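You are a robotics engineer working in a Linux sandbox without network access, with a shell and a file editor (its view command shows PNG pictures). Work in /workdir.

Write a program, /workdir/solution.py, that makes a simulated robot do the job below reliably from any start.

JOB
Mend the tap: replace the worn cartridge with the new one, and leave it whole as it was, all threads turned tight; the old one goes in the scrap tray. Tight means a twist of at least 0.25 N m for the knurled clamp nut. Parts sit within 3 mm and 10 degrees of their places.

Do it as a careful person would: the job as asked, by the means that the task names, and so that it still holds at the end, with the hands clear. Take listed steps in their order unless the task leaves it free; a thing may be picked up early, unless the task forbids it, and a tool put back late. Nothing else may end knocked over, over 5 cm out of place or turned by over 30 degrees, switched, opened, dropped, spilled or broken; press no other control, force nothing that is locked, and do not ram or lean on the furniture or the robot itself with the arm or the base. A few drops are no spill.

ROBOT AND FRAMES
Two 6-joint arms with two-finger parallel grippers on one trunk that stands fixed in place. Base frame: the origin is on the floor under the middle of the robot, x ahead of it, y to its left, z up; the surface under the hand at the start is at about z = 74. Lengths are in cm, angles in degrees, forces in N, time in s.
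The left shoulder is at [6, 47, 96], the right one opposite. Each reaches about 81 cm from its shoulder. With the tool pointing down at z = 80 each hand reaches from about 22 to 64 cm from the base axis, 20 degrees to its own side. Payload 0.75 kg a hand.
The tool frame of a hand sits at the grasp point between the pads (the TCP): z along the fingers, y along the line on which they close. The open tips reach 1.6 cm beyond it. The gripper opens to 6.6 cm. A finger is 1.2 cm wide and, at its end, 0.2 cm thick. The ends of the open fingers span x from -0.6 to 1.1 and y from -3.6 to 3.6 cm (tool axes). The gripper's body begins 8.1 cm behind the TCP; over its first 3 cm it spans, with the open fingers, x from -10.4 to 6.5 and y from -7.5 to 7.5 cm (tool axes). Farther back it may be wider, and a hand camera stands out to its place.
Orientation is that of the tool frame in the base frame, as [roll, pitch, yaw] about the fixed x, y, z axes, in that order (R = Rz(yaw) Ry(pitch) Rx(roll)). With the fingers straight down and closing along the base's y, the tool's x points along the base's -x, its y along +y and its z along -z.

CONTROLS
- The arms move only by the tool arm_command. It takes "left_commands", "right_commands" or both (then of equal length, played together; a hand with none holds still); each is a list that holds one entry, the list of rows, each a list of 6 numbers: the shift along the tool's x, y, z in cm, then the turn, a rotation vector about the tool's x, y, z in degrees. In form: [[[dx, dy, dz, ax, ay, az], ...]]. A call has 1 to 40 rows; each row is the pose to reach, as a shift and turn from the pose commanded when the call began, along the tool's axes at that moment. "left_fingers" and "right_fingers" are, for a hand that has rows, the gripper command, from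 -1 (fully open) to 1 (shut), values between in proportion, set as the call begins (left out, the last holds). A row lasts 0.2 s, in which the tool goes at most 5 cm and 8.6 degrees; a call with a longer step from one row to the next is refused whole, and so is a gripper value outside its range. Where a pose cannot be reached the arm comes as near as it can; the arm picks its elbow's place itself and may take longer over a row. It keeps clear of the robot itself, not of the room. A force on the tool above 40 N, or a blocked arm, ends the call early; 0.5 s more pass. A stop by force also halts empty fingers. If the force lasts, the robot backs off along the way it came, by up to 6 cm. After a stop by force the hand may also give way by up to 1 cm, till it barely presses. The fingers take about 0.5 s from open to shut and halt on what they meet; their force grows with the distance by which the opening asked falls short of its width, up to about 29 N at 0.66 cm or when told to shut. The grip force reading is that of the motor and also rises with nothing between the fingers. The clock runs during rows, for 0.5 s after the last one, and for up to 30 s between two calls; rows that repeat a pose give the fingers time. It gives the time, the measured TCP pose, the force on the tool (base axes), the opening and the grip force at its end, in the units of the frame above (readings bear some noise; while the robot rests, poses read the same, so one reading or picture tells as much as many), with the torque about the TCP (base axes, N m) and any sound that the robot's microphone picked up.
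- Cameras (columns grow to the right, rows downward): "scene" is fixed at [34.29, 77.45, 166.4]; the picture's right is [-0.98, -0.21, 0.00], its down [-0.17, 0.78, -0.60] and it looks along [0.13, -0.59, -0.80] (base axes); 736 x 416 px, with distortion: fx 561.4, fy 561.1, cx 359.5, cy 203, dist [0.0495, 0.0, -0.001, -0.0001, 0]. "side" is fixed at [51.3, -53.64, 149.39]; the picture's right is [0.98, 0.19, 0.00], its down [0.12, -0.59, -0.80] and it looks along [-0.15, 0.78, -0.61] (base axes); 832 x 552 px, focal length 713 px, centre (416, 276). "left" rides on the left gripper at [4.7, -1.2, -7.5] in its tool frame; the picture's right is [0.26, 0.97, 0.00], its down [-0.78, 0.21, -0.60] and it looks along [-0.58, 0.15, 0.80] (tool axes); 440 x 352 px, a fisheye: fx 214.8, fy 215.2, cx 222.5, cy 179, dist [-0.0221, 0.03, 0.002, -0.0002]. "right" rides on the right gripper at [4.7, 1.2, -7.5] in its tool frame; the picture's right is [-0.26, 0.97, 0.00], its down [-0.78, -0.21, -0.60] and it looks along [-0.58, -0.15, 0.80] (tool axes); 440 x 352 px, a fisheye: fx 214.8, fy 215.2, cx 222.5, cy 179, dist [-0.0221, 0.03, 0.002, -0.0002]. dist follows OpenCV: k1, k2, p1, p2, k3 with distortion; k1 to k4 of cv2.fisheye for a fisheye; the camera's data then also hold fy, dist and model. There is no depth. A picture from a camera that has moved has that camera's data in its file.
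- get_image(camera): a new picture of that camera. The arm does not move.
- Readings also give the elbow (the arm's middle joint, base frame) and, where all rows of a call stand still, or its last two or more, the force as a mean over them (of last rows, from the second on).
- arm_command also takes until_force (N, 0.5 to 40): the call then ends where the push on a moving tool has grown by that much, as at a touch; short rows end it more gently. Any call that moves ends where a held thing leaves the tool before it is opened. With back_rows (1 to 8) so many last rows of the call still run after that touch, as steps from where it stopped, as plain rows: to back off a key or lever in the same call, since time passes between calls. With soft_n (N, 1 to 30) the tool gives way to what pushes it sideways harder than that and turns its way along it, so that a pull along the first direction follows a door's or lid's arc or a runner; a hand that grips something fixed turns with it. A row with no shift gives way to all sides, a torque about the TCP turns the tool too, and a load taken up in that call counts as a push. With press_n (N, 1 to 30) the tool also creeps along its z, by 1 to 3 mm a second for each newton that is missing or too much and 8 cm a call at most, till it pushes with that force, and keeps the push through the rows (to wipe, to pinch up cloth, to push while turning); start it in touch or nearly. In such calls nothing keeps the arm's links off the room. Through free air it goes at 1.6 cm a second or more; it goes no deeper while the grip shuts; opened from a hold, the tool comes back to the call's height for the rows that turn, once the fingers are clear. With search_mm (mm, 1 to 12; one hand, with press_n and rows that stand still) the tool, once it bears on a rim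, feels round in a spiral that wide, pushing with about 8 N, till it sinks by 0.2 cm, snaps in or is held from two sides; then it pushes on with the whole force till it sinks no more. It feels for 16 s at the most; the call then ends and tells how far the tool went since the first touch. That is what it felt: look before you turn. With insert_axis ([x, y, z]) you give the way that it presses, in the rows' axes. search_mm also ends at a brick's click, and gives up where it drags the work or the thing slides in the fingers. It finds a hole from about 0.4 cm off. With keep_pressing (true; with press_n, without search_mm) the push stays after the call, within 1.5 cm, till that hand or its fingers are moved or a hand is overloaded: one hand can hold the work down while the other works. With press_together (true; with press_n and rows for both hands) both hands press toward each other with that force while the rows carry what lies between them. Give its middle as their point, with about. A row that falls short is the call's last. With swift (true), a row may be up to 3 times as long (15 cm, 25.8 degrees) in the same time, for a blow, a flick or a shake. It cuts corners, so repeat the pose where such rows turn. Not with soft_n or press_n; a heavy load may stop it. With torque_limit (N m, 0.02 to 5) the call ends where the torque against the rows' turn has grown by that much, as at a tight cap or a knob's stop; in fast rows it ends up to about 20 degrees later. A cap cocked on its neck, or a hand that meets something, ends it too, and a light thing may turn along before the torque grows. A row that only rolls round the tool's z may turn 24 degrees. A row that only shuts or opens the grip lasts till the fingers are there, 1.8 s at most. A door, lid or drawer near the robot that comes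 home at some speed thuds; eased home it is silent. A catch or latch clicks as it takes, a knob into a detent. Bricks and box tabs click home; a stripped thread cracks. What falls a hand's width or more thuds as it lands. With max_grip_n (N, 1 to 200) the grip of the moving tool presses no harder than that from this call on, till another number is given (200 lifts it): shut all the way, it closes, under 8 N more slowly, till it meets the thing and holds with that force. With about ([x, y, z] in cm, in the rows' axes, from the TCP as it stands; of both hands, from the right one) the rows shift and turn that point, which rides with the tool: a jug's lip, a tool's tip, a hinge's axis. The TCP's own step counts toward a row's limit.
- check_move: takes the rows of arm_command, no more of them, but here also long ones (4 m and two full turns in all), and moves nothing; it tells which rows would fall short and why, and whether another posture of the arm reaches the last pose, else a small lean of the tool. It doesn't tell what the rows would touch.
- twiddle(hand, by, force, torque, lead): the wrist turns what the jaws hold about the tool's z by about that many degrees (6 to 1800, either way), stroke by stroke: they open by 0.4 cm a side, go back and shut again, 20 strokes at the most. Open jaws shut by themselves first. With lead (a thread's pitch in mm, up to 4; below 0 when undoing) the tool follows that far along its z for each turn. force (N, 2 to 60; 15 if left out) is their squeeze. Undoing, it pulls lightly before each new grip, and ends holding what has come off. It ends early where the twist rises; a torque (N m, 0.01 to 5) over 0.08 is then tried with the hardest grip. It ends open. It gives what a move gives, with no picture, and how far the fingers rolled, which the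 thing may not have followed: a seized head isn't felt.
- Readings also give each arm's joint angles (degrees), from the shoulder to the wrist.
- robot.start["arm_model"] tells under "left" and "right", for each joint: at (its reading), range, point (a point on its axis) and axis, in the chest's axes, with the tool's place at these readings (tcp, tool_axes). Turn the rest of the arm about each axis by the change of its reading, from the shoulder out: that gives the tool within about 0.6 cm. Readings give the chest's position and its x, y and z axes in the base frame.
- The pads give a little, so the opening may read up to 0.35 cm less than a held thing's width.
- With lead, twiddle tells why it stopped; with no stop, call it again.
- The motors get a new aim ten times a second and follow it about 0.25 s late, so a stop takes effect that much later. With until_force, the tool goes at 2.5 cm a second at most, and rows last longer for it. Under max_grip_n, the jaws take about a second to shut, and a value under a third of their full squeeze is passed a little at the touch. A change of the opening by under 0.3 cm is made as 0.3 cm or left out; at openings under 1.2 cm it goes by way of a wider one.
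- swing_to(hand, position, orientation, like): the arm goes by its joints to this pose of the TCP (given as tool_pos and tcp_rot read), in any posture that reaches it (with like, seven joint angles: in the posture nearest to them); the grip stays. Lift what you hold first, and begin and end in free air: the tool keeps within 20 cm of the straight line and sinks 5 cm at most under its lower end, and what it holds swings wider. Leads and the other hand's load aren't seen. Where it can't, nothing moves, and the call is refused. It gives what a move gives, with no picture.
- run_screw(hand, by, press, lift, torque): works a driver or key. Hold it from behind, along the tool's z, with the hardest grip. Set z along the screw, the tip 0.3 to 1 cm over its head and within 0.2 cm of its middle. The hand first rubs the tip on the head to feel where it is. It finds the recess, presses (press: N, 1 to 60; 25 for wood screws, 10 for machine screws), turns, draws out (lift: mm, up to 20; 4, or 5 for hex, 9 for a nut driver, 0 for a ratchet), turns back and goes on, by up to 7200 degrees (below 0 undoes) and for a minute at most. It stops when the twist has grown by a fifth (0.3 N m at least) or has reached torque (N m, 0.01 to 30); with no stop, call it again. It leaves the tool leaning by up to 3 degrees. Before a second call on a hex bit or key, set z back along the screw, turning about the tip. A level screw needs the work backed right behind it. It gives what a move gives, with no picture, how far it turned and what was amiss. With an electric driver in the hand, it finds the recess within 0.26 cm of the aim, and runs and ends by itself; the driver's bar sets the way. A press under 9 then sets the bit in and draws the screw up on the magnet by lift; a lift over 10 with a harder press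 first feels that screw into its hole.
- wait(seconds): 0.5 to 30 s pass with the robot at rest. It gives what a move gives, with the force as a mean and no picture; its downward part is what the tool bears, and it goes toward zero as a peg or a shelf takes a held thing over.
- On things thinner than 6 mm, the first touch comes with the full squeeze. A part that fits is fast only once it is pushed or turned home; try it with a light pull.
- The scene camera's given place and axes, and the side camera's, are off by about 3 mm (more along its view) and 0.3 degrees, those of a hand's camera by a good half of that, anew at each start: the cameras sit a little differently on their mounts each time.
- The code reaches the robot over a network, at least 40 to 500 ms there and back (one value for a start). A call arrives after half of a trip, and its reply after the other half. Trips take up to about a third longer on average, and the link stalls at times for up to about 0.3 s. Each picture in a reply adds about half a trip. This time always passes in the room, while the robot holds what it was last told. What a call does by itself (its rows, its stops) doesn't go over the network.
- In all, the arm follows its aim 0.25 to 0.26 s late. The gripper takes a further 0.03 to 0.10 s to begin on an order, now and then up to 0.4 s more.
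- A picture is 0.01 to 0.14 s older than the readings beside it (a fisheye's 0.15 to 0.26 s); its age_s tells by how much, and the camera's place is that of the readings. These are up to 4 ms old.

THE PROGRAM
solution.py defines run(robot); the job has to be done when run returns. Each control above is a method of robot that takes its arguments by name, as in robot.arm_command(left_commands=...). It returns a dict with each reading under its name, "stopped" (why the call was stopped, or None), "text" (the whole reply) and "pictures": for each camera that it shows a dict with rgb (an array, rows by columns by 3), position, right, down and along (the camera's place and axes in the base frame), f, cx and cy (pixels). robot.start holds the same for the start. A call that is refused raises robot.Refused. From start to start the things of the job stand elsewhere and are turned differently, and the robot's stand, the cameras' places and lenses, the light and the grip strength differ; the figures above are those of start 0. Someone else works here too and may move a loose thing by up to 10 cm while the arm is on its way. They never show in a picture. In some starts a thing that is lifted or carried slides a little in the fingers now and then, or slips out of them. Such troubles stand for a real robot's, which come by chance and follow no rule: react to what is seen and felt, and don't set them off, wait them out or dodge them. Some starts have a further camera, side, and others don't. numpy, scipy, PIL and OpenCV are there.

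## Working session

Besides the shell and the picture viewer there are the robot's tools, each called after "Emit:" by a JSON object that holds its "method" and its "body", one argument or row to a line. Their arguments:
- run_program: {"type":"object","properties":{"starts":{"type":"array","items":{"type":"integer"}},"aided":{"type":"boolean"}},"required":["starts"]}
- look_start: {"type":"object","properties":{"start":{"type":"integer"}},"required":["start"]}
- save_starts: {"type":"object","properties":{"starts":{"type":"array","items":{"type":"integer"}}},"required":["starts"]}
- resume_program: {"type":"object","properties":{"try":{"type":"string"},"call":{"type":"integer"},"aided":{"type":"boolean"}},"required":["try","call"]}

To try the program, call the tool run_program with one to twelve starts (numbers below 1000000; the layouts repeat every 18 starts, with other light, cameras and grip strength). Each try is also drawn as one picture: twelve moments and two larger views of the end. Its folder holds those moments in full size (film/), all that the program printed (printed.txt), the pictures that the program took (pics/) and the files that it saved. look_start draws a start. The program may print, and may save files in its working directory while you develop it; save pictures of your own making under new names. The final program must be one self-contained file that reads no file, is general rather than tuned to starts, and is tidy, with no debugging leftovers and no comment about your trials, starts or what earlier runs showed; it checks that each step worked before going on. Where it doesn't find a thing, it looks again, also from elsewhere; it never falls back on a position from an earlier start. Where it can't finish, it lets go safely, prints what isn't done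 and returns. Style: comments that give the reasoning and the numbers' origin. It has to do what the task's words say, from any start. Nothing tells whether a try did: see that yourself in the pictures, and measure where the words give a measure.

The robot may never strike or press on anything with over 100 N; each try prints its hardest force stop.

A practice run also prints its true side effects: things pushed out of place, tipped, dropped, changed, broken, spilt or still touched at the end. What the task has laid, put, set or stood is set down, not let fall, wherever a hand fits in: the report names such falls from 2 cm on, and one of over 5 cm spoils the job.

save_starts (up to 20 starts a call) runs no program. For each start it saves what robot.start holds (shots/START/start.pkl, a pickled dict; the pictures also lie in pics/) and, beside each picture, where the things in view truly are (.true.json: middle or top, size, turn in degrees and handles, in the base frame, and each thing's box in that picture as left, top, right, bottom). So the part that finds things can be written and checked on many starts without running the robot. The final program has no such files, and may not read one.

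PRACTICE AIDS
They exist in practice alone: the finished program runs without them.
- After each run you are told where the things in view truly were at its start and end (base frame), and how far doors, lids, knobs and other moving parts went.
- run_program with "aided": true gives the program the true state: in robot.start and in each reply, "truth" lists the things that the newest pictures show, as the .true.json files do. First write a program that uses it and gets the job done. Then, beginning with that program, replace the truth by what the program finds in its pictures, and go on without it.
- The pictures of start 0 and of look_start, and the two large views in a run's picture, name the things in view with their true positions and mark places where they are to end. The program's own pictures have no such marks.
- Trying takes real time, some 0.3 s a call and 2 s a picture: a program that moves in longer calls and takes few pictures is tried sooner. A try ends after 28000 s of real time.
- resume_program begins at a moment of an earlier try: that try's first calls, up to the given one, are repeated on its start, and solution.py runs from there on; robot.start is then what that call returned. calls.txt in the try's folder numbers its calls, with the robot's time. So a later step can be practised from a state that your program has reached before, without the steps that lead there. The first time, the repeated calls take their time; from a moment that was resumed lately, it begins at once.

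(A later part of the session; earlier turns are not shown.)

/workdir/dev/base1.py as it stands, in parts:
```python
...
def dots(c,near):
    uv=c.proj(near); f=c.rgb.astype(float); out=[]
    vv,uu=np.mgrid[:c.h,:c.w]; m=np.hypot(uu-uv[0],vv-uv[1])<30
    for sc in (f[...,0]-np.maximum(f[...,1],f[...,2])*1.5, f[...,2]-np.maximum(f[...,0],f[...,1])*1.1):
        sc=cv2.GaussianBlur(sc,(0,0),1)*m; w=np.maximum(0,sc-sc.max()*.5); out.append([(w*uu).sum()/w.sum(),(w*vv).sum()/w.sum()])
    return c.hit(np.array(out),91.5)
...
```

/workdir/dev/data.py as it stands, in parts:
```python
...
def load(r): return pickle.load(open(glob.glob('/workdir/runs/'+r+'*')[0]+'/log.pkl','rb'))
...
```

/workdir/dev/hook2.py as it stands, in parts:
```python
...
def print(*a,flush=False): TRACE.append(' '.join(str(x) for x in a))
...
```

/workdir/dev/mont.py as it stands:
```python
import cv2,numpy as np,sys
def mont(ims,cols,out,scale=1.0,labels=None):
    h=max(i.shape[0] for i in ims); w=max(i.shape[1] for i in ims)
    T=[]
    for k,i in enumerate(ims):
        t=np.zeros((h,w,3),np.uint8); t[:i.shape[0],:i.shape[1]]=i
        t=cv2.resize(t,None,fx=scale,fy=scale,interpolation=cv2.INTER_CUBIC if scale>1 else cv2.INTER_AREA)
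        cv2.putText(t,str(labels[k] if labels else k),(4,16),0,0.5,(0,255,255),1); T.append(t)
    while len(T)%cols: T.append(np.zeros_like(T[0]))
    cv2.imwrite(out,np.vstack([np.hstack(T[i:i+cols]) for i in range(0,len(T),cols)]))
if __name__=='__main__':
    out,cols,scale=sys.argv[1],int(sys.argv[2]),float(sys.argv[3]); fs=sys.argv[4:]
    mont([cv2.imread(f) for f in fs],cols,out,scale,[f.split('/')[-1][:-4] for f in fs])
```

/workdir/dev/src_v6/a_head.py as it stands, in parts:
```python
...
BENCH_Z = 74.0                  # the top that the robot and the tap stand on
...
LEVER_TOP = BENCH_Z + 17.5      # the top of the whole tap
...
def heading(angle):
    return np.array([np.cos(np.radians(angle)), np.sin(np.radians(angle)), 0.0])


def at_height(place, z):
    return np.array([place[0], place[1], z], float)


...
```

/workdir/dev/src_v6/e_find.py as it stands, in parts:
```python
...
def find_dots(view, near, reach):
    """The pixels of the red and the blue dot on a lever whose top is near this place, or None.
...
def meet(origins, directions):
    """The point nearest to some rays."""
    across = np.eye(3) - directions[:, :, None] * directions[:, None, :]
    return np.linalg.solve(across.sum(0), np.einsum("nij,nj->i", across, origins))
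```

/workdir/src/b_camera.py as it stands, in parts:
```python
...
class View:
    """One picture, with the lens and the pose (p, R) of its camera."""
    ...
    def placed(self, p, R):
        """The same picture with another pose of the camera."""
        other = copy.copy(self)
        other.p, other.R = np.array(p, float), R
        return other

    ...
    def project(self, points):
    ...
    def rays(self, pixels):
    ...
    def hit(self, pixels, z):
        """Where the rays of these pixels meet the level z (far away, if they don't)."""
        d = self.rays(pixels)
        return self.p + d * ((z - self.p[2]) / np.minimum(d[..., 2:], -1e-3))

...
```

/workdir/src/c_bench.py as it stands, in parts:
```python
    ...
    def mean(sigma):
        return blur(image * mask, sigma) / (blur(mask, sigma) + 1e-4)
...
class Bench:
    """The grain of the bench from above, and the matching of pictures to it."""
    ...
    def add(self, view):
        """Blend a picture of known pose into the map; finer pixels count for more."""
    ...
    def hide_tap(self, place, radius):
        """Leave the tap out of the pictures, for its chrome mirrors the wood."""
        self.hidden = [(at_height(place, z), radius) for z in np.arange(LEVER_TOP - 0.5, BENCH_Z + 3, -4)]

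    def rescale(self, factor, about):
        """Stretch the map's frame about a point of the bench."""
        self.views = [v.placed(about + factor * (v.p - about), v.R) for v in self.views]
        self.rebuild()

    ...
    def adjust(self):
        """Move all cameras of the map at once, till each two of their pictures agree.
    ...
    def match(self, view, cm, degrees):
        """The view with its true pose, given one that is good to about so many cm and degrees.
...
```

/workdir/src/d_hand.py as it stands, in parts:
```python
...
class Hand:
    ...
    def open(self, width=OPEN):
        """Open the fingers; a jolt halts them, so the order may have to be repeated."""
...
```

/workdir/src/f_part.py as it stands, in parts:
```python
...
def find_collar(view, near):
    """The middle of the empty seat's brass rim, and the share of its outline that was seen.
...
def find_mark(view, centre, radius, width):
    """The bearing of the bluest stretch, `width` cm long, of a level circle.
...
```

```bash
cd /workdir && cat dev/mk.sh dev/hook.py dev/hook2.py dev/hook8.py dev/data.py dev/t11.py; ls dev; ls; ls runs 2>/dev/null | tail -30
```

```text
#!/bin/bash
# mk.sh extra.py ... : solution.py = src/*.py + extras
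cd /workdir/dev; cat ../src/*.py "$@" > ../solution.py; python3 -m py_compile ../solution.py && wc -l ../solution.py


# ======================= dev only =======================
import pickle, time
np.set_printoptions(precision=2, suppress=True, linewidth=200)
LOG = []; WALL = []; CALLS = []; T0 = time.time()
TRUTH = {}
class Spy:
    def __init__(s, robot): s.r = robot; s.start = robot.start; s.Refused = robot.Refused; s.n = 0; s.last = robot.start
    def __getattr__(s, name):
        f = getattr(s.r, name)
        def call(**kw):
            t0 = time.time(); d = f(**kw); s.n += 1; WALL.append((name, time.time() - t0)); s.last = d if 'time_s' in d else s.last
            if 'pictures' in d and d['pictures']:
                s.pic = d
                for t in d.get('truth', []): TRUTH[t['name']] = t
            if d.get('stopped'): print('   STOP', s.n, d['stopped'].split('; the commanded')[0][:130])
            for l in d['text'].split('\n'):
                if 'sound' in l or 'microphone' in l: print('   SOUND', s.n, l[:200])
            return d
        return call
_look = Hand.look
def look(self, *a, tag='', **k):
    v = _look(self, *a, **k); d = self.robot.pic
    LOG.append(dict(tag=tag, n=self.robot.n, side=self.side, pic=d['pictures'][self.side], truth=d.get('truth'), cp=v.p, cR=v.R, p=self.p, R=self.R, width=self.width, score=self.score, mount=self.mount, mount_R=self.mount_R))
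    if VERBOSE: print('look', len(LOG) - 1, tag, 'n', self.robot.n, '%.2f' % self.score, self.shift, turn_of(self.twist))
    return v
Hand.look = look
VERBOSE = True
def show(h, tag=''):
    print(tag, 'n', h.robot.n, 'p', h.p, 'lead', h.aim_p - h.read_p, 'F', h.force, 'M', h.moment, 'w', h.width, 'j6 %.0f' % h.wrist, (h.stopped or '')[:60])
def brief(*names):
    for t in TRUTH.values():
        if any(n in t['name'] for n in names): print('     T', t['name'], t.get('centre'), t['yaw'], t.get('tilt'), t.get('foot_top_z'))
def save():
    pickle.dump(LOG, open('log.pkl', 'wb')); pickle.dump((CALLS, WALL), open('calls.pkl', 'wb'))
    print('wall %.0f' % (time.time() - T0), {n: (sum(w[0] == n for w in WALL), round(sum(w[1] for w in WALL if w[0] == n))) for n in set(w[0] for w in WALL)})
_command = Hand._command
def command(self, rows, **k):
    try: _command(self, rows, **k)
    finally: d = self.robot.last; CALLS.append(dict(n=self.robot.n, side=self.side, aim_p=self.aim_p, aim_R=self.aim_R, p=self.read_p, R=self.read_R, F=self.force, M=self.moment, q=d[self.side + '_joint angles'], mean=d.get(self.side + '_mean force'), k=k, stopped=self.stopped, rows=len(rows), text=d['text']))
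Hand._command = command

STEPS = False
_correct = Hand.correct
def correct(self, p, R, **k):
    _correct(self, p, R, **k)
    if STEPS: print('      err', self.p - p, 'z %.2f' % self.p[2], 'lead', self.aim_p - self.read_p, 'F', self.force, 'rot', turn_of(self.R @ R.T))
Hand.correct = correct
def checkpoint(J, name):
    r = J.robot; hands = (J.left, J.right)
    J.robot = None
    for h in hands: h.robot = None
    b = J.bench; keep = b.points, b.total, b.weight; b.points = b.total = b.weight = None
    for v in b.views: v._tint = None
    def enc(o):
        if type(o).__name__ in CLASSES: return ('@', type(o).__name__, id(o), enc(o.__dict__))
        if isinstance(o, dict): return {k: enc(v) for k, v in o.items()}
        if isinstance(o, list): return [enc(v) for v in o]
        return o
    pickle.dump((enc(J), r.n, TRUTH), open(f'cp_{name}.pkl', 'wb')); print('CHECKPOINT', name, r.n)
    b.points, b.total, b.weight = keep; J.robot = r
    for h in hands: h.robot = r
CLASSES = ('Job', 'Hand', 'Bench', 'View', 'Lever', 'Shroud', 'Nut', 'Ring', 'WornCartridge', 'NewCartridge')
def restore(robot, run, name):
    import glob
    e, n, t = pickle.load(open(glob.glob(f'/workdir/runs/{run}*/cp_{name}.pkl')[0], 'rb')); TRUTH.update(t); seen = {}
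    def dec(o):
        if isinstance(o, tuple) and len(o) == 4 and isinstance(o[0], str) and o[0] == '@':
            if o[2] not in seen:
                x = seen[o[2]] = object.__new__(globals()[o[1]]); x.__dict__.update(dec(o[3]))
            return seen[o[2]]
        if isinstance(o, dict): return {k: dec(v) for k, v in o.items()}
        if isinstance(o, list): return [dec(v) for v in o]
        return o
    J = dec(e); robot.n = n; J.robot = J.left.robot = J.right.robot = robot
    J.bench.points = Bench().points; J.bench.rebuild()
    return J

def vslide(h,p,R,tag):
    ok=h.descend(p,R); show(h,tag+(' ok' if ok else ' HELD')); return ok
def extra(h): print('    ',[l[:200] for l in h.robot.last['text'].split('\n') if not l.startswith(('left','right','chest','time','stops so'))])


# tracing of the job's steps
KEY={'pressure ring':'pressure ring','clamp nut':'knurled clamp nut','shroud':'chrome shroud','lever':'tap lever','worn cartridge':'worn cartridge','new cartridge':'new cartridge'}
TAG=['']; VERBOSE=False; JOB=[]
def tstr(name):
    t=TRUTH.get(KEY.get(name,name))
    return '' if t is None else 'T %s y%d t%d z%.1f'%(t['centre'][:2],t['yaw'],t['tilt'],t['foot_top_z'][0])
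def trace(cls,name):
    f=getattr(cls,name)
    def g(self,*a,**k):
        old=TAG[0]; p=[x.name for x in a if isinstance(x,Part)] or [x.part.name for x in a if isinstance(x,Hand) and x.part]
        TAG[0]=name+' '+(p[0].split(' ')[0] if p else ''); r=self.robot
        print('>',name,*p,'n',r.n,'t %.0f'%r.last['time_s'],'wall %.0f'%(time.time()-T0),flush=True)
        try: return f(self,*a,**k)
        finally: TAG[0]=old
    setattr(cls,name,g)
for _n in ('survey','take_off','pick_up','stand_aside','set_down','put_on','check_seat','screw_on','read_notch','read_lug','seek','recover','leave','scrap','stand_up','take_lying'): trace(Job,_n)
def look2(self,*a,**k):
    v=look(self,*a,tag=TAG[0],**k)
    if self.score<.8: print('      look',len(LOG)-1,self.side,'score %.2f'%self.score,self.shift,turn_of(self.twist))
    return v
Hand.look=look2
_fit=Part.fit
def fit(self,view,foot,R,aside,height,tilt):
    q,f,Q=_fit(self,view,foot,R,aside,height,tilt)
    print('    fit',len(LOG)-1,self.name[:8],'q %.2f'%q,f,'d',f-foot,'tilt %.1f yaw %.1f'%(angle_between(Q[:,2],UP),bearing(Q[:,0])),tstr(self.name))
    if LOG: LOG[-1].setdefault('fits',[]).append((type(self).__name__,foot,R,aside,height,tilt,q,f,Q))
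    return q,f,Q
Part.fit=fit
_fl=Cartridge.fit_lying
def fit_lying(self,view,near,reach):
    q,f,Q=_fl(self,view,near,reach)
    print('    lying',len(LOG)-1,self.name[:8],'q %.2f'%q,f+3.65*Q[:,2],'head %.0f'%bearing(Q[:,2]),tstr(self.name)); return q,f,Q
Cartridge.fit_lying=fit_lying
_mark=find_mark
def find_mark(*a):
    r=_mark(*a); print('    mark %.1f clarity %.1f'%r); return r
_tray=find_tray
def find_tray(*a):
    r=_tray(*a); print('    tray',r,tstr('scrap tray')); return r
_press=Hand.press
def press(self,force,seconds,way=-UP,**k):
    p0=self.p; t0=self.robot.last['time_s']
    try: _press(self,force,seconds,way,**k)
    finally:
        c=CALLS[-1]; print('    press',force,'up' if way[2]>0 else '',k or '','%.0fs'%(self.robot.last['time_s']-t0),'d',c['p']+self.shift-p0,'F',c['F'],'| anchored d',self.read_p-c['p'],'F',self.force,'foot',self.load()[0] if self.part else '','w',self.width)
Hand.press=press
_grip=Job.grip
def grip(self,hand,part,R,lean=0):
    n=self.robot.n
    try: _grip(self,hand,part,R,lean)
    finally: print('    grip',hand.side,lean,'calls',self.robot.n-n,'w',hand.width,'j6 %.0f'%hand.wrist,'held',hand.grasp[0] if hand.part else None,'F',hand.force)
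Job.grip=grip
_roll=Hand.roll
def roll(self,angle,*a,**k):
    w=self.wrist; _roll(self,angle,*a,**k)
    if self.width<6 and TAG[0].startswith(('screw','take_off clamp')): print('    roll %.1f -> %.1f'%(angle,self.wrist-w),'Mz',self.moment[2],'p',self.p,'F',self.force,'w',self.width)
Hand.roll=roll
_run=run
_Job=Job
import builtins,re
TRACE=[]
def print(*a,flush=False): TRACE.append(' '.join(str(x) for x in a))
def finish():
    save(); open('trace.txt','w').write('\n'.join(TRACE)+'\n')
    for l in TRACE:
        if not l.startswith((' ','>','wall')): builtins.print(l[:110])
def run(robot):
    try: _run(Spy(robot))
    finally: finish()


# practice only: drop the parts from carrying height and photograph how they land
def drops(J):
    h=J.left; rng=np.random.default_rng(int(J.robot.start['left_tool_pos'][0]*1000)); J.survey()
    for part in (J.lever,J.shroud,J.nut,J.ring):
        J.persist(J.take_off,part) if part.on_tap() else None
        for n in range(3 if part is not J.ring else 2):
            if n: J.pick_up(part)
            place=next(s for s in J.free_spots(part,J.tap+J.ASIDE) if apart(s,h.shoulder)<54)
            yaw=h.facing(place,0); h.travel(*h.carrying_to(at_height(place,BENCH_Z+rng.uniform(12,19)),yaw)); z=h.load()[0][2]; h.part=None
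            d=h.aim_R.T@(heading(rng.uniform(0,360))*rng.choice([0,0.6,1.5])-UP*rng.choice([0,0.5]))
            h._command([np.r_[d*i,0,0,0] for i in (1,2,3,4,4,4)],left_fingers=1-2*min(6.6,part.width+0.5)/6.6); h.open()
            J.robot.wait(seconds=3); TRUTH.pop(KEY[part.name],None)
            TAG[0]='drop '+part.name
            h.travel(at_height(place,97)-4*heading(yaw),tool_rot(yaw)); h.look()
            if KEY[part.name] not in TRUTH: J.overview()
            t=TRUTH.get(KEY[part.name])
            if t is None: print('DROP',part.name,'z %.0f'%(z-74),'lost'); part.foot=np.array([0,0,0.]); break
            c=np.array(t['centre']); print('DROP',part.name,'z %.0f'%(z-74),'tilt',t['tilt'],'moved %.1f'%apart(c,place),'z',t['foot_top_z'])
            part.foot=at_height(c,BENCH_Z); part.R=np.eye(3)
            if part is J.lever: part.R=turn(UP*(t['yaw']+90)); part.foot=part.foot-3.55*part.R[:,0]
            if t['foot_top_z'][0]>75 or t['foot_top_z'][0]<73: break
            if t['tilt']>20:
                for k in range(7):
                    yaw=h.facing(part.foot,0)+rng.uniform(-40,40); R=tool_rot(yaw)
                    p=part.foot+(heading(rng.uniform(0,360))*rng.uniform(0,9)+22*UP if k<3 else heading(rng.uniform(0,360))*rng.uniform(0,5 if k<5 else 0.5)+8.5*UP)
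                    if apart(p,J.tap)>14 or k<3: h.travel(h.within_reach(p,R),R); h.look()
                break
def run(robot):
    J=Job(Spy(robot))
    try: drops(J)
    except Trouble as e: print('ENDED',e)
    finally: finish()
from lib import *
KEY={'ring':'pressure ring','nut':'knurled clamp nut','shroud':'chrome shroud','lever':'tap lever','worn':'worn cartridge','new':'new cartridge'}
def load(r): return pickle.load(open(glob.glob('/workdir/runs/'+r+'*')[0]+'/log.pkl','rb'))
def view(l): return View(l['pic']).placed(l['cp'],l['cR'])
def true_foot(l,k):
    t=[t for t in (l['truth'] or []) if t['name']==KEY[k]]
    if not t: return None,None
    t=t[0]; c=np.array(t['centre'],float); H={'ring':1,'nut':2.6,'shroud':3.7,'lever':2.6}.get(k,7.3)
    if k=='lever': c=c-3.55*heading(t['yaw']+90)
    if k in('new','worn'): c=c-0.15*heading(t['yaw']-90)
    return at_height(c,sum(t['foot_top_z'])/2-H/2),t
def draw(v,part,foot,R,sc=4,half=None,col=(0,255,0)):
    pts,_=part.outline(v,foot,R,48); uv=v.project(foot+pts@R.T); c=(uv.max(0)+uv.min(0))/2; half=int((uv.max(0)-uv.min(0)).max()/2+8)
    sc=180/half; M=np.array([[sc,0,180-sc*c[0]],[0,sc,180-sc*c[1]]])
    im=cv2.warpAffine(np.ascontiguousarray(v.rgb[...,::-1]),M,(360,360),flags=cv2.INTER_CUBIC)
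    for p in uv: cv2.circle(im,tuple(((p-c)*sc+180).round().astype(int)),1,col,-1)
    return im
from data import *
rows={}
for f in sorted(glob.glob('/workdir/runs/041*/log.pkl')):
    L=pickle.load(open(f,'rb'))
    for i,l in enumerate(L):
        if not l['tag'].startswith('drop'): continue
        k={'lever':'lever','shroud':'shroud','clamp':'nut','pressure':'ring'}[l['tag'].split()[1]]
        t=[t for t in (l['truth'] or []) if t['name']==KEY[k]]
        if not t or t[0]['tilt']<20: continue
        t=t[0]; v=view(l); c=np.array(t['centre']); uv=v.project(c); d=np.linalg.norm(c-v.p); half=(7 if k=='lever' else 4.6)/d*215
        sc=90/half; M=np.array([[sc,0,90-sc*uv[0]],[0,sc,90-sc*uv[1]]]); im=cv2.warpAffine(np.ascontiguousarray(v.rgb[...,::-1]),M,(180,180),flags=cv2.INTER_CUBIC)
        cv2.putText(im,'%s/%d'%(f.split('start')[1].split('/')[0],i),(2,12),0,.4,(0,255,255))
        rows.setdefault((k,t['tilt']>150,f),[]).append(im)
for name,ks in (('a',('lever',)),('b',('shroud','nut'))):
    R=[np.hstack(v[:8]+[np.zeros_like(v[0])]*(8-len(v[:8]))) for k,v in sorted(rows.items()) if k[0] in ks]
    cv2.imwrite(f'/workdir/v/{name}.png',np.vstack(R))
print(t)
base0.py
base1.py
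cam.py
cl.py
cq.py
data.py
e1.py
e10.py
e11.py
e12.py
e13.py
e14.py
e15.py
e16.py
e2.py
e3.py
e4.py
e5.py
e6.py
e7.py
e8.py
e9.py
ed.py
hook.py
hook2.py
hook3.py
hook4.py
hook5.py
hook6.py
hook7.py
hook8.py
ik.py
kin.py
lay.py
lib.py
lying.pkl
mk.sh
mont.py
off.py
reg0.py
rs.py
sheet.py
showlog.py
sl.py
solution_037.py
src_v1
src_v2
src_v3
src_v4
src_v5
src_v6
stem.pkl
t1.py
t10.py
t11.py
t12.py
t13.py
t14.py
t15.py
t16.py
t17.py
t18.py
t19.py
t2.py
t20.py
t21.py
t22.py
t23.py
t24.py
t25.py
t26.py
t3.py
t30.py
t31.py
t32.py
t33.py
t34.py
t35.py
t36.py
t37.py
t38.py
t39.py
t4.py
t40.py
t41.py
t42.py
t43.py
t44.py
t45.py
t5.py
t6.py
t7.py
t8.py
t9.py
__pycache__
dev
pics
runs
shots
solution.py
src
start0
v
038_start55
038_start57
039_start58
039_start59
039_start60
039_start61
039_start62
039_start63
039_start64
039_start65
039_start66
039_start67
039_start68
039_start69
040_start58
040_start63
040_start65
040_start66
041_start0
041_start1
041_start10
041_start11
041_start2
041_start3
041_start4
041_start5
041_start6
041_start62
041_start63
041_start7
```

```bash
cd /workdir && cp -r src dev/src_v7 && dev/mk.sh && cp solution.py dev/solution_042.py && cat dev/rs.py dev/lib.py | head -80
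```

```text
1761 ../solution.py
import sys,glob,re,os
for run in sorted(sum((glob.glob('/workdir/runs/'+a+'*') for a in sys.argv[1:]),[])):
    print('=====',run.split('/')[-1]); out=[]; step=''
    for l in open(run+('/trace.txt' if os.path.exists(run+'/trace.txt') else '/printed.txt')):
        l=l.rstrip()
        if l.startswith('>'):
            step=l; continue
        m=re.search(r' q (\d\.\d+)',l); s=l.strip()
        if m and float(m.group(1))>=0.5: continue
        if s.startswith(('look','wall','The tap is')) or 'torque grew' in s or 'sank and' in s or (s.startswith('grip') and 'None' not in s): continue
        if s.startswith('roll') and abs(float(s.split()[1]))>300: continue
        if s.startswith('press') and 'search' not in s: continue
        if s.startswith('grip') and 'None' not in s and s.split()[1:3]==['left','0']: continue
        if s.startswith('tray') and 'None' not in s: continue
        if s.startswith('mark') and float(s.split()[-1])>8: continue
        if s.startswith('roll') and abs(float(s.split()[3]))>300: continue
        if s.startswith('roll') and abs(float(s.split()[1]))<5:
            out.append(s.split()[3]+':'+s.split()[5]); continue
        if out: print('    tighten',len(out),out[-1]); out=[]
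        if step and not s.startswith('zzz'): print(step[:40]); step=''
        print(re.sub(r'\| anchored.*foot','foot',l)[:150])
import glob,pickle,json,time,sys
exec(''.join(open(f).read() for f in sorted(glob.glob('/workdir/src/*.py'))))
np.set_printoptions(precision=2, suppress=True, linewidth=160)
from mont import mont
def start(s): return pickle.load(open(f'/workdir/shots/{s}/start.pkl','rb'))
def truth(s):
    o={}
    for f in glob.glob(f'/workdir/shots/{s}/pics/*.true.json'):
        for t in json.load(open(f))['things']: o[t['name']]=t
    return o
```

Emit:
{"method": "run_program", "body": {
  "starts": [70,71,72,73,74,75,76,77,78,79,80,81]
}}

```text
start 70: the program ran to its end; ended at 772 s after 378 calls; force stops 0; side effects: none; picture: runs/042_start70/film.png
truly, at the start (base frame, cm): new cartridge middle [37.7, 3.1, 77.6], turned -140.0 degrees; chrome shroud middle [49.0, 15.0, 87.0], turned -90.0 degrees; tap lever middle [52.6, 15.0, 90.2], turned -90.0 degrees; mixer scrap top [54.5, -9.6, 74.4], turned -91.0 degrees; scrap tray middle [54.5, -9.6, 75.2], turned -91.0 degrees
truly, at the end (base frame, cm): new cartridge middle [48.9, 15.0, 86.9], turned -89.0 degrees; chrome shroud middle [49.0, 15.0, 87.0], turned -89.0 degrees; tap lever middle [52.6, 15.0, 90.2], turned -90.0 degrees; worn cartridge middle [54.7, -9.2, 78.0], turned 133.0 degrees; mixer scrap top [54.5, -9.6, 74.4], turned -91.0 degrees
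The tap is mended, and the worn cartridge is in the scrap tray.

start 71: the program ran to its end; ended at 726 s after 376 calls; force stops 0; side effects: none; picture: runs/042_start71/film.png
truly, at the start (base frame, cm): new cartridge middle [34.9, -3.4, 77.6], turned 121.0 degrees; chrome shroud middle [49.0, 15.0, 87.0], turned -90.0 degrees; tap lever middle [52.6, 15.0, 90.2], turned -90.0 degrees; mixer scrap top [53.8, -3.5, 74.4], turned -82.0 degrees; scrap tray middle [53.8, -3.5, 75.2], turned -82.0 degrees
truly, at the end (base frame, cm): new cartridge middle [48.9, 15.0, 86.9], turned -91.0 degrees; chrome shroud middle [49.0, 15.0, 87.0], turned -87.0 degrees; tap lever middle [52.6, 15.0, 90.2], turned -91.0 degrees; worn cartridge middle [53.4, -3.2, 78.0], turned 169.0 degrees; mixer scrap top [53.8, -3.5, 74.4], turned -82.0 degrees
The tap is mended, and the worn cartridge is in the scrap tray.

start 72: the program ran to its end; ended at 710 s after 373 calls; force stops 0; side effects: none; picture: runs/042_start72/film.png
truly, at the start (base frame, cm): new cartridge middle [35.6, -4.1, 77.6], turned 40.0 degrees; chrome shroud middle [49.0, 25.0, 87.0], turned -90.0 degrees; tap lever middle [52.6, 25.0, 90.2], turned -90.0 degrees; mixer scrap top [37.2, 12.4, 74.4], turned -74.0 degrees; scrap tray middle [37.2, 12.4, 75.2], turned -74.0 degrees; leaflet middle [80.3, 29.8, 87.3], turned -99.0 degrees
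truly, at the end (base frame, cm): new cartridge middle [48.9, 25.0, 86.9], turned -90.0 degrees; chrome shroud middle [49.0, 25.0, 87.0], turned -94.0 degrees; tap lever middle [52.5, 25.0, 90.2], turned -91.0 degrees; worn cartridge middle [37.2, 12.5, 78.0], turned 161.0 degrees; mixer scrap top [37.2, 12.4, 74.4], turned -74.0 degrees
The tap is mended, and the worn cartridge is in the scrap tray.

start 73: the program ran to its end; ended at 784 s after 430 calls; force stops 0; side effects: none; picture: runs/042_start73/film.png
truly, at the start (base frame, cm): new cartridge middle [45.5, 9.1, 77.6], turned -112.0 degrees; chrome shroud middle [54.0, 20.0, 87.0], turned -90.0 degrees; tap lever middle [57.6, 20.0, 90.2], turned -90.0 degrees; mixer scrap top [46.9, -8.2, 74.4], turned -70.0 degrees; scrap tray middle [46.9, -8.2, 75.2], turned -70.0 degrees
truly, at the end (base frame, cm): new cartridge middle [53.9, 20.0, 86.9], turned -89.0 degrees; chrome shroud middle [54.0, 20.0, 87.0], turned -96.0 degrees; tap lever middle [57.6, 20.0, 90.2], turned -90.0 degrees; worn cartridge middle [47.0, -7.6, 78.0], turned 143.0 degrees; mixer scrap top [46.9, -8.2, 74.4], turned -70.0 degrees
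the shroud is not between the fingers; trying again
the lever slipped; trying again
The tap is mended, and the worn cartridge is in the scrap tray.

start 74: the program ran to its end; ended at 860 s after 381 calls; force stops 0; side effects: none; picture: runs/042_start74/film.png
truly, at the start (base frame, cm): new cartridge middle [37.0, 0.7, 77.6], turned 47.0 degrees; chrome shroud middle [49.0, 25.0, 87.0], turned -90.0 degrees; tap lever middle [52.6, 25.0, 90.2], turned -90.0 degrees; mixer scrap top [47.9, -2.5, 74.4], turned 76.0 degrees; scrap tray middle [47.9, -2.5, 75.2], turned 76.0 degrees
truly, at the end (base frame, cm): new cartridge middle [48.9, 25.0, 86.9], turned -92.0 degrees; chrome shroud middle [49.0, 25.0, 87.0], turned -92.0 degrees; tap lever middle [52.6, 24.8, 90.2], turned -92.0 degrees; worn cartridge middle [48.4, -1.8, 78.0], turned 133.0 degrees; mixer scrap top [47.9, -2.5, 74.4], turned 76.0 degrees
The tap is mended, and the worn cartridge is in the scrap tray.

start 75: the program ran to its end; ended at 824 s after 397 calls; force stops 0; side effects: none; picture: runs/042_start75/film.png
truly, at the start (base frame, cm): new cartridge middle [60.7, 5.8, 77.6], turned 14.0 degrees; chrome shroud middle [49.0, 20.0, 87.0], turned -90.0 degrees; tap lever middle [52.6, 20.0, 90.2], turned -90.0 degrees; mixer scrap top [41.4, -5.4, 74.4], turned -24.0 degrees; scrap tray middle [41.4, -5.4, 75.2], turned -24.0 degrees
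truly, at the end (base frame, cm): new cartridge middle [48.9, 20.0, 86.9], turned -91.0 degrees; chrome shroud middle [49.0, 20.0, 87.0], turned -95.0 degrees; tap lever middle [52.5, 20.0, 90.2], turned -91.0 degrees; worn cartridge middle [41.6, -5.7, 78.0], turned 156.0 degrees; mixer scrap top [41.4, -5.4, 74.4], turned -24.0 degrees
The tap is mended, and the worn cartridge is in the scrap tray.

start 76: the program ran to its end; ended at 720 s after 396 calls; force stops 0; side effects: none; picture: runs/042_start76/film.png
truly, at the start (base frame, cm): new cartridge middle [39.7, -3.1, 77.6], turned 104.0 degrees; chrome shroud middle [49.0, 15.0, 87.0], turned -90.0 degrees; tap lever middle [52.6, 15.0, 90.2], turned -90.0 degrees; mixer scrap top [52.0, -6.2, 74.4], turned 140.0 degrees; scrap tray middle [52.0, -6.2, 75.2], turned 140.0 degrees
truly, at the end (base frame, cm): new cartridge middle [48.9, 15.0, 86.9], turned -91.0 degrees; chrome shroud middle [49.0, 15.0, 87.0], turned -89.0 degrees; tap lever middle [52.5, 14.9, 90.2], turned -91.0 degrees; worn cartridge middle [52.2, -5.7, 78.0], turned 142.0 degrees; mixer scrap top [52.0, -6.2, 74.4], turned 140.0 degrees
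The tap is mended, and the worn cartridge is in the scrap tray.

start 77: the program ran to its end; ended at 1025 s after 444 calls; force stops 0; side effects: none; picture: runs/042_start77/film.png
truly, at the start (base frame, cm): new cartridge middle [58.1, -3.1, 77.6], turned 28.0 degrees; chrome shroud middle [49.0, 15.0, 87.0], turned -90.0 degrees; tap lever middle [52.6, 15.0, 90.2], turned -90.0 degrees; mixer scrap top [52.5, -20.4, 74.4], turned -103.0 degrees; scrap tray middle [52.5, -20.4, 75.2], turned -103.0 degrees
truly, at the end (base frame, cm): new cartridge middle [48.9, 15.0, 86.9], turned -91.0 degrees; chrome shroud middle [49.0, 15.0, 87.0], turned -85.0 degrees; tap lever middle [33.9, 39.6, 75.3], turned 137.0 degrees; worn cartridge middle [53.2, -20.0, 78.0], turned 131.0 degrees; mixer scrap top [52.5, -20.4, 74.4], turned -103.0 degrees
the lever slipped; trying again
the shroud did not find its way in; trying again
something was in the way of the shroud; trying again
Stopped: the lever was not found.  Not done: fitting the lever.

start 78: the program ran to its end; ended at 376 s after 190 calls; force stops 0; side effects: none; picture: runs/042_start78/film.png
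truly, at the start (base frame, cm): new cartridge middle [54.3, 4.8, 77.6], turned -84.0 degrees; chrome shroud middle [49.0, 25.0, 87.0], turned -90.0 degrees; tap lever middle [52.6, 25.0, 90.2], turned -90.0 degrees; mixer scrap top [45.3, -6.5, 74.4], turned -152.0 degrees; scrap tray middle [45.3, -6.5, 75.2], turned -152.0 degrees
truly, at the end (base frame, cm): new cartridge middle [54.3, 4.8, 77.6], turned -84.0 degrees; pressure ring middle [30.3, 43.5, 74.5], turned -164.0 degrees; knurled clamp nut middle [40.4, 53.5, 75.3], turned -63.0 degrees; chrome shroud middle [20.4, 29.9, 75.9], turned 19.0 degrees; tap lever middle [43.8, 43.4, 75.3], turned -91.0 degrees; worn cartridge middle [45.8, -5.9, 78.0], turned 147.0 degrees; mixer scrap top [45.3, -6.5, 74.4], turned -152.0 degrees
the shroud slipped; trying again
Stopped: the notch for the cartridge's lug was not found.  Not done: finding the notch, fitting the new cartridge, fitting the pressure ring, fitting the clamp nut, fitting the shroud, fitting the lever.

start 79: the program ran to its end; ended at 826 s after 442 calls; force stops 0; side effects: none; picture: runs/042_start79/film.png
truly, at the start (base frame, cm): new cartridge middle [47.9, -4.9, 77.6], turned -100.0 degrees; chrome shroud middle [49.0, 15.0, 87.0], turned -90.0 degrees; tap lever middle [52.6, 15.0, 90.2], turned -90.0 degrees; mixer scrap top [51.0, -17.6, 74.4], turned -101.0 degrees; scrap tray middle [51.0, -17.6, 75.2], turned -101.0 degrees
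truly, at the end (base frame, cm): new cartridge middle [48.9, 15.0, 86.9], turned -90.0 degrees; chrome shroud middle [49.0, 15.0, 87.0], turned -84.0 degrees; tap lever middle [52.6, 15.0, 90.2], turned -89.0 degrees; worn cartridge middle [51.5, -16.8, 78.0], turned 135.0 degrees; mixer scrap top [51.0, -17.6, 74.4], turned -101.0 degrees
the new cartridge is not between the fingers; trying again
the new cartridge is not between the fingers; trying again
The tap is mended, and the worn cartridge is in the scrap tray.

start 80: the program ran to its end; ended at 780 s after 382 calls; force stops 0; side effects: none; picture: runs/042_start80/film.png
truly, at the start (base frame, cm): new cartridge middle [35.1, -2.9, 77.6], turned -114.0 degrees; chrome shroud middle [49.0, 15.0, 87.0], turned -90.0 degrees; tap lever middle [52.6, 15.0, 90.2], turned -90.0 degrees; mixer scrap top [63.5, -9.2, 74.4], turned -120.0 degrees
truly, at the end (base frame, cm): new cartridge middle [48.9, 15.0, 86.9], turned -91.0 degrees; chrome shroud middle [49.0, 15.0, 87.0], turned -88.0 degrees; tap lever middle [52.6, 15.0, 90.2], turned -90.0 degrees; worn cartridge middle [63.5, -8.8, 78.0], turned 162.0 degrees; mixer scrap top [63.5, -9.2, 74.4], turned -120.0 degrees
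The tap is mended, and the worn cartridge is in the scrap tray.

start 81: the program ran to its end; ended at 759 s after 395 calls; force stops 0; side effects: none; picture: runs/042_start81/film.png
truly, at the start (base frame, cm): new cartridge middle [46.9, -19.4, 77.6], turned -151.0 degrees; chrome shroud middle [49.0, 15.0, 87.0], turned -90.0 degrees; tap lever middle [52.6, 15.0, 90.2], turned -90.0 degrees; mixer scrap top [49.6, -5.9, 74.4], turned 120.0 degrees; scrap tray middle [49.6, -5.9, 75.2], turned 120.0 degrees
truly, at the end (base frame, cm): new cartridge middle [48.9, 15.0, 86.9], turned -94.0 degrees; chrome shroud middle [49.0, 15.0, 87.0], turned -89.0 degrees; tap lever middle [52.6, 14.8, 90.2], turned -92.0 degrees; worn cartridge middle [50.2, -5.4, 78.0], turned 144.0 degrees; mixer scrap top [49.6, -5.9, 74.4], turned 120.0 degrees
The tap is mended, and the worn cartridge is in the scrap tray.
```

```bash
cd /workdir; cat dev/sheet.py dev/off.py; ls runs/042_start78 runs/042_start78/pics | head -80; tail -30 runs/042_start78/calls.txt | cut -c1-220
```

```text
import sys,glob
from PIL import Image, ImageDraw
run,a,b=sys.argv[1],int(sys.argv[2]),int(sys.argv[3]); out=sys.argv[4] if len(sys.argv)>4 else 'v/a.png'
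fs=sorted(glob.glob(f'/workdir/runs/{run}/pics/*_left.png')+glob.glob(f'/workdir/runs/{run}/pics/*_right.png'))
sel=[f for f in fs if a<=int(f.split('/')[-1].split('_')[0])<=b]
n=6; w,h=330,264
W=Image.new('RGB',(w*n,h*((len(sel)+n-1)//n)))
for i,f in enumerate(sel):
    im=Image.open(f).convert('RGB').resize((w,h),Image.LANCZOS); ImageDraw.Draw(im).text((5,5),f.split('/')[-1],fill=(255,255,0)); W.paste(im,(w*(i%n),h*(i//n)))
W.save('/workdir/'+out); print(len(sel))
from data import *
from PIL import Image
def pic(f):
    d=json.load(open(f[:-3]+'json')); d['rgb']=np.array(Image.open(f).convert('RGB')); return d
class Off:
    def __init__(s,run):
        s.run=run=glob.glob('/workdir/runs/'+run)[0]
        sc=sorted(glob.glob(run+'/pics/*_scene.png'))[:2]; s0=View(pic(sc[0])); views=[View(pic(sc[1])).placed(s0.p,s0.R),s0]
        b=s.b=Bench(); block=next(x for x in map(find_block,views) if x is not None)
        b.hidden=np.array([[*block[:2],z,4.0] for z in (79,83,87,91)])
        for v in views: b.add(v)
        top=at_height(block,LEVER_TOP); dots=[]
        s.files={int(f.split('/')[-1].split('_')[0]):f for f in glob.glob(run+'/pics/*_left.png')+glob.glob(run+'/pics/*_right.png')}
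        for i,n in enumerate(sorted(s.files)[1:6]):
            v,sc=b.match(View(pic(s.files[n])),1.5,3); d=find_dots(v,top,4 if i==0 else 1); b.add(v)
            if d is not None: top=v.hit(d,LEVER_TOP).mean(0); dots.append((len(b.views)-1,d)); b.hidden=np.array([[*top[:2],z,3.5] for z in (79,83,87,91)])
        b.adjust(); o=np.array([b.views[i].p for i,d in dots]); r=np.array([b.views[i].rays(d) for i,d in dots])
        top=(meet(o,r[:,0])+meet(o,r[:,1]))/2; s.tap=at_height(top,BENCH_Z); b.rescale((LEVER_TOP-BENCH_Z)/(top[2]-BENCH_Z),s.tap)
    def view(s,n): return s.b.match(View(pic(s.files[n])),1.5,3)[0]
runs/042_start78:
calls.txt
film
film.png
pics
printed.txt
solution.py

runs/042_start78/pics:
000_left.json
000_left.png
000_right.json
000_right.png
000_scene.json
000_scene.png
000_side.json
000_side.png
004_scene.json
004_scene.png
007_left.json
007_left.png
011_left.json
011_left.png
015_left.json
015_left.png
019_left.json
019_left.png
023_left.json
023_left.png
027_left.json
027_left.png
031_left.json
031_left.png
045_left.json
045_left.png
053_left.json
053_left.png
058_left.json
058_left.png
072_left.json
072_left.png
080_left.json
080_left.png
083_left.json
083_left.png
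123_left.json
123_left.png
130_left.json
130_left.png
134_left.json
134_left.png
147_left.json
147_left.png
156_left.json
156_left.png
160_left.json
160_left.png
173_left.json
173_left.png
179_left.json
179_left.png
185_right.json
185_right.png
193_right.json
193_right.png
200_right.json
200_right.png
207_right.json
207_right.png
213_left.json
213_left.png
217_left.json
217_left.png
222_left.json
222_left.png
161 315.4 s arm_command
162 317.0 s arm_command
163 318.1 s arm_command
164 320.3 s arm_command
165 322.6 s arm_command
166 324.8 s arm_command
167 324.8 s get_image
168 327.0 s arm_command
169 330.8 s arm_command
170 331.6 s swing_to
171 332.9 s arm_command
172 334.7 s arm_command
173 334.7 s get_image
174 337.2 s arm_command
175 344.2 s arm_command
176 349.5 s arm_command
177 350.9 s arm_command
178 350.9 s get_image
179 353.1 s arm_command
180 357.4 s arm_command
181 358.8 s arm_command
182 358.8 s get_image
183 360.7 s arm_command
184 364.0 s arm_command
185 365.8 s arm_command
186 367.1 s arm_command
187 367.2 s get_image
188 369.1 s arm_command
189 371.7 s arm_command
190 376.0 s arm_command
```

View /workdir/runs/042_start78/film.png

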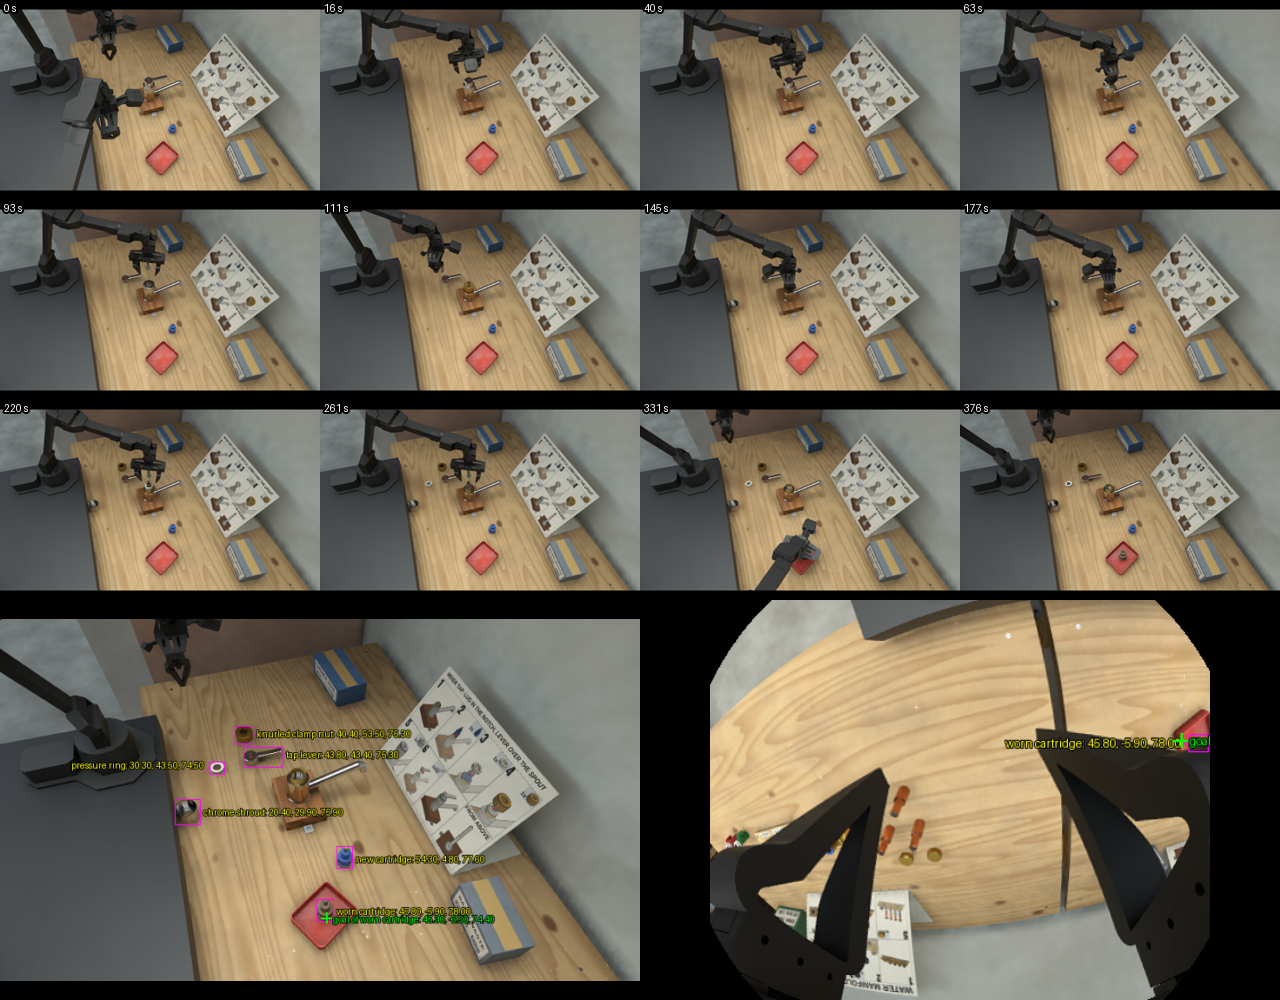

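```bash
cd /workdir/dev && cat > off.py <<'EOF'
from data import *
from PIL import Image
def pic(f):
    d=json.load(open(f[:-3]+'json')); d['rgb']=np.array(Image.open(f).convert('RGB')); return d
class Off:
    def __init__(s,run):
        s.run=run=glob.glob('/workdir/runs/'+run)[0]
        sc=sorted(glob.glob(run+'/pics/*_scene.png'))[:2]; s0=View(pic(sc[0])); views=[View(pic(sc[1])).placed(s0.p,s0.R),s0]
        b=s.b=Bench(); block=next(x for x in map(find_block,views) if x is not None)
        b.hide_tap(block,4.5)
        for v in views: b.add(v)
        top=at_height(block,LEVER_TOP); dots=[]
        s.files={int(f.split('/')[-1].split('_')[0]):f for f in glob.glob(run+'/pics/*_left.png')+glob.glob(run+'/pics/*_right.png')}
        for i,n in enumerate(sorted(s.files)[1:7]):
            v,sc=b.match(View(pic(s.files[n])),1.5,3); d=find_dots(v,top,5 if i==0 else 1) if i<5 else None; b.add(v)
            if d is not None: top=v.hit(d,LEVER_TOP).mean(0); dots.append((len(b.views)-1,d)); b.hide_tap(top,3.5)
        b.adjust(); o=np.array([b.views[i].p for i,d in dots]); r=np.array([b.views[i].rays(d) for i,d in dots])
        top=(meet(o,r[:,0])+meet(o,r[:,1]))/2; s.tap=at_height(top,BENCH_Z); b.rescale((LEVER_TOP-BENCH_Z)/(top[2]-BENCH_Z),s.tap); s.scene=b.views[0]
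    def view(s,n): return s.b.match(View(pic(s.files[n])),1.5,3)[0]
EOF
cat > t50.py <<'EOF'
from off import *
o=Off('042_start78'); print(o.tap); ims=[]
for n in (213,217,222):
    v,sc=o.b.match(View(pic(o.files[n])),1.5,3); m,seen=find_collar(v,o.tap); print(n,sc,m,seen,find_mark(v,m,1.94,0.9))
    uv=v.project(m); k=3.2; M=np.array([[k,0,220-k*uv[0]],[0,k,220-k*uv[1]]]); im=cv2.warpAffine(np.ascontiguousarray(v.rgb[...,::-1]),M,(440,440),flags=cv2.INTER_CUBIC)
    for a in range(0,360,15):
        p=v.project(m+2.07*heading(a)); cv2.circle(im,tuple(((p-uv)*k+220).round().astype(int)),1,(0,255,0) if a else (0,0,255),-1)
    ims.append(np.vstack([v.rgb[...,::-1],im]))
cv2.imwrite('../v/a.png',np.hstack(ims))
EOF
python3 t50.py
```

```text
[48.88 25.5  74.  ]
213 0.960143265136505 [48.88 25.55 86.5 ] 0.8729997 (np.float64(179.0905153679861), np.float32(2.185659))
217 0.9706531305461433 [48.89 25.47 86.5 ] 0.71431553 (np.float64(179.87875654922806), np.float32(3.1247394))
222 0.9687028953075059 [48.87 25.52 86.5 ] 0.39569792 (np.float64(-179.3348259946465), np.float32(2.0524387))
```

View /workdir/v/a.png

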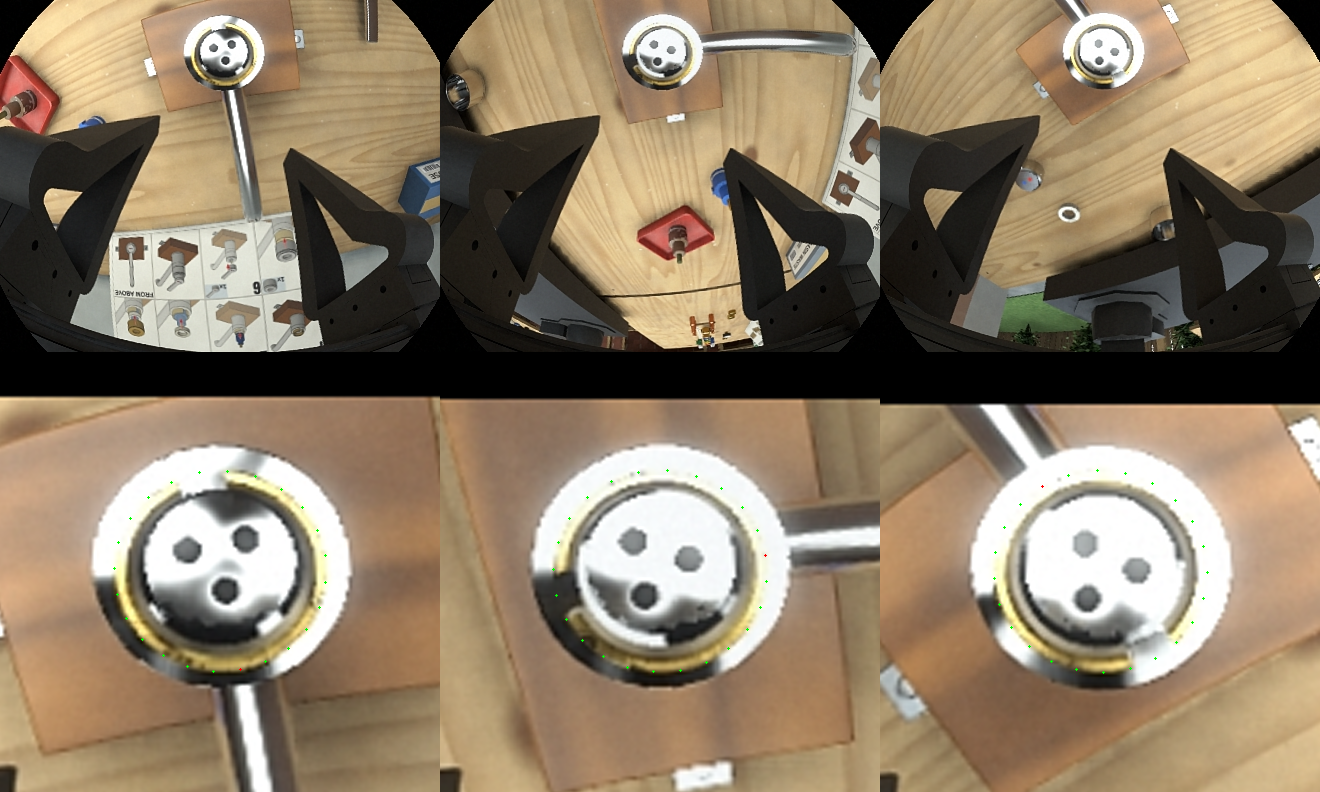

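```bash
cd /workdir && ls runs/042_start77/pics | grep png | tr '\n' ' '; cat runs/042_start77/printed.txt; python3 dev/sheet.py 042_start77 0 120 v/a.png; python3 dev/sheet.py 042_start77 380 600 v/b.png
```

```text
000_left.png 000_right.png 000_scene.png 000_side.png 005_scene.png 008_left.png 012_left.png 016_left.png 020_left.png 024_left.png 028_left.png 032_left.png 045_left.png 054_left.png 068_left.png 081_left.png 086_left.png 088_left.png 128_left.png 135_left.png 140_left.png 152_left.png 161_left.png 166_left.png 178_left.png 187_left.png 193_right.png 200_right.png 208_right.png 214_right.png 220_left.png 226_right.png 235_right.png 242_right.png 248_right.png 254_left.png 260_left.png 267_left.png 273_left.png 291_left.png 295_left.png 302_left.png 309_left.png 319_left.png 323_left.png 331_left.png 337_left.png 347_left.png 349_left.png 389_left.png 393_left.png 400_left.png 407_left.png 420_left.png 427_left.png 430_left.png 438_left.png 440_left.png 448_left.png 454_left.png 473_left.png 477_left.png 480_left.png 482_left.png 484_left.png 486_left.png 488_left.png 491_left.png 493_left.png 495_left.png 497_left.png the lever slipped; trying again
the shroud did not find its way in; trying again
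something was in the way of the shroud; trying again
Stopped: the lever was not found.  Not done: fitting the lever.
15
22
```

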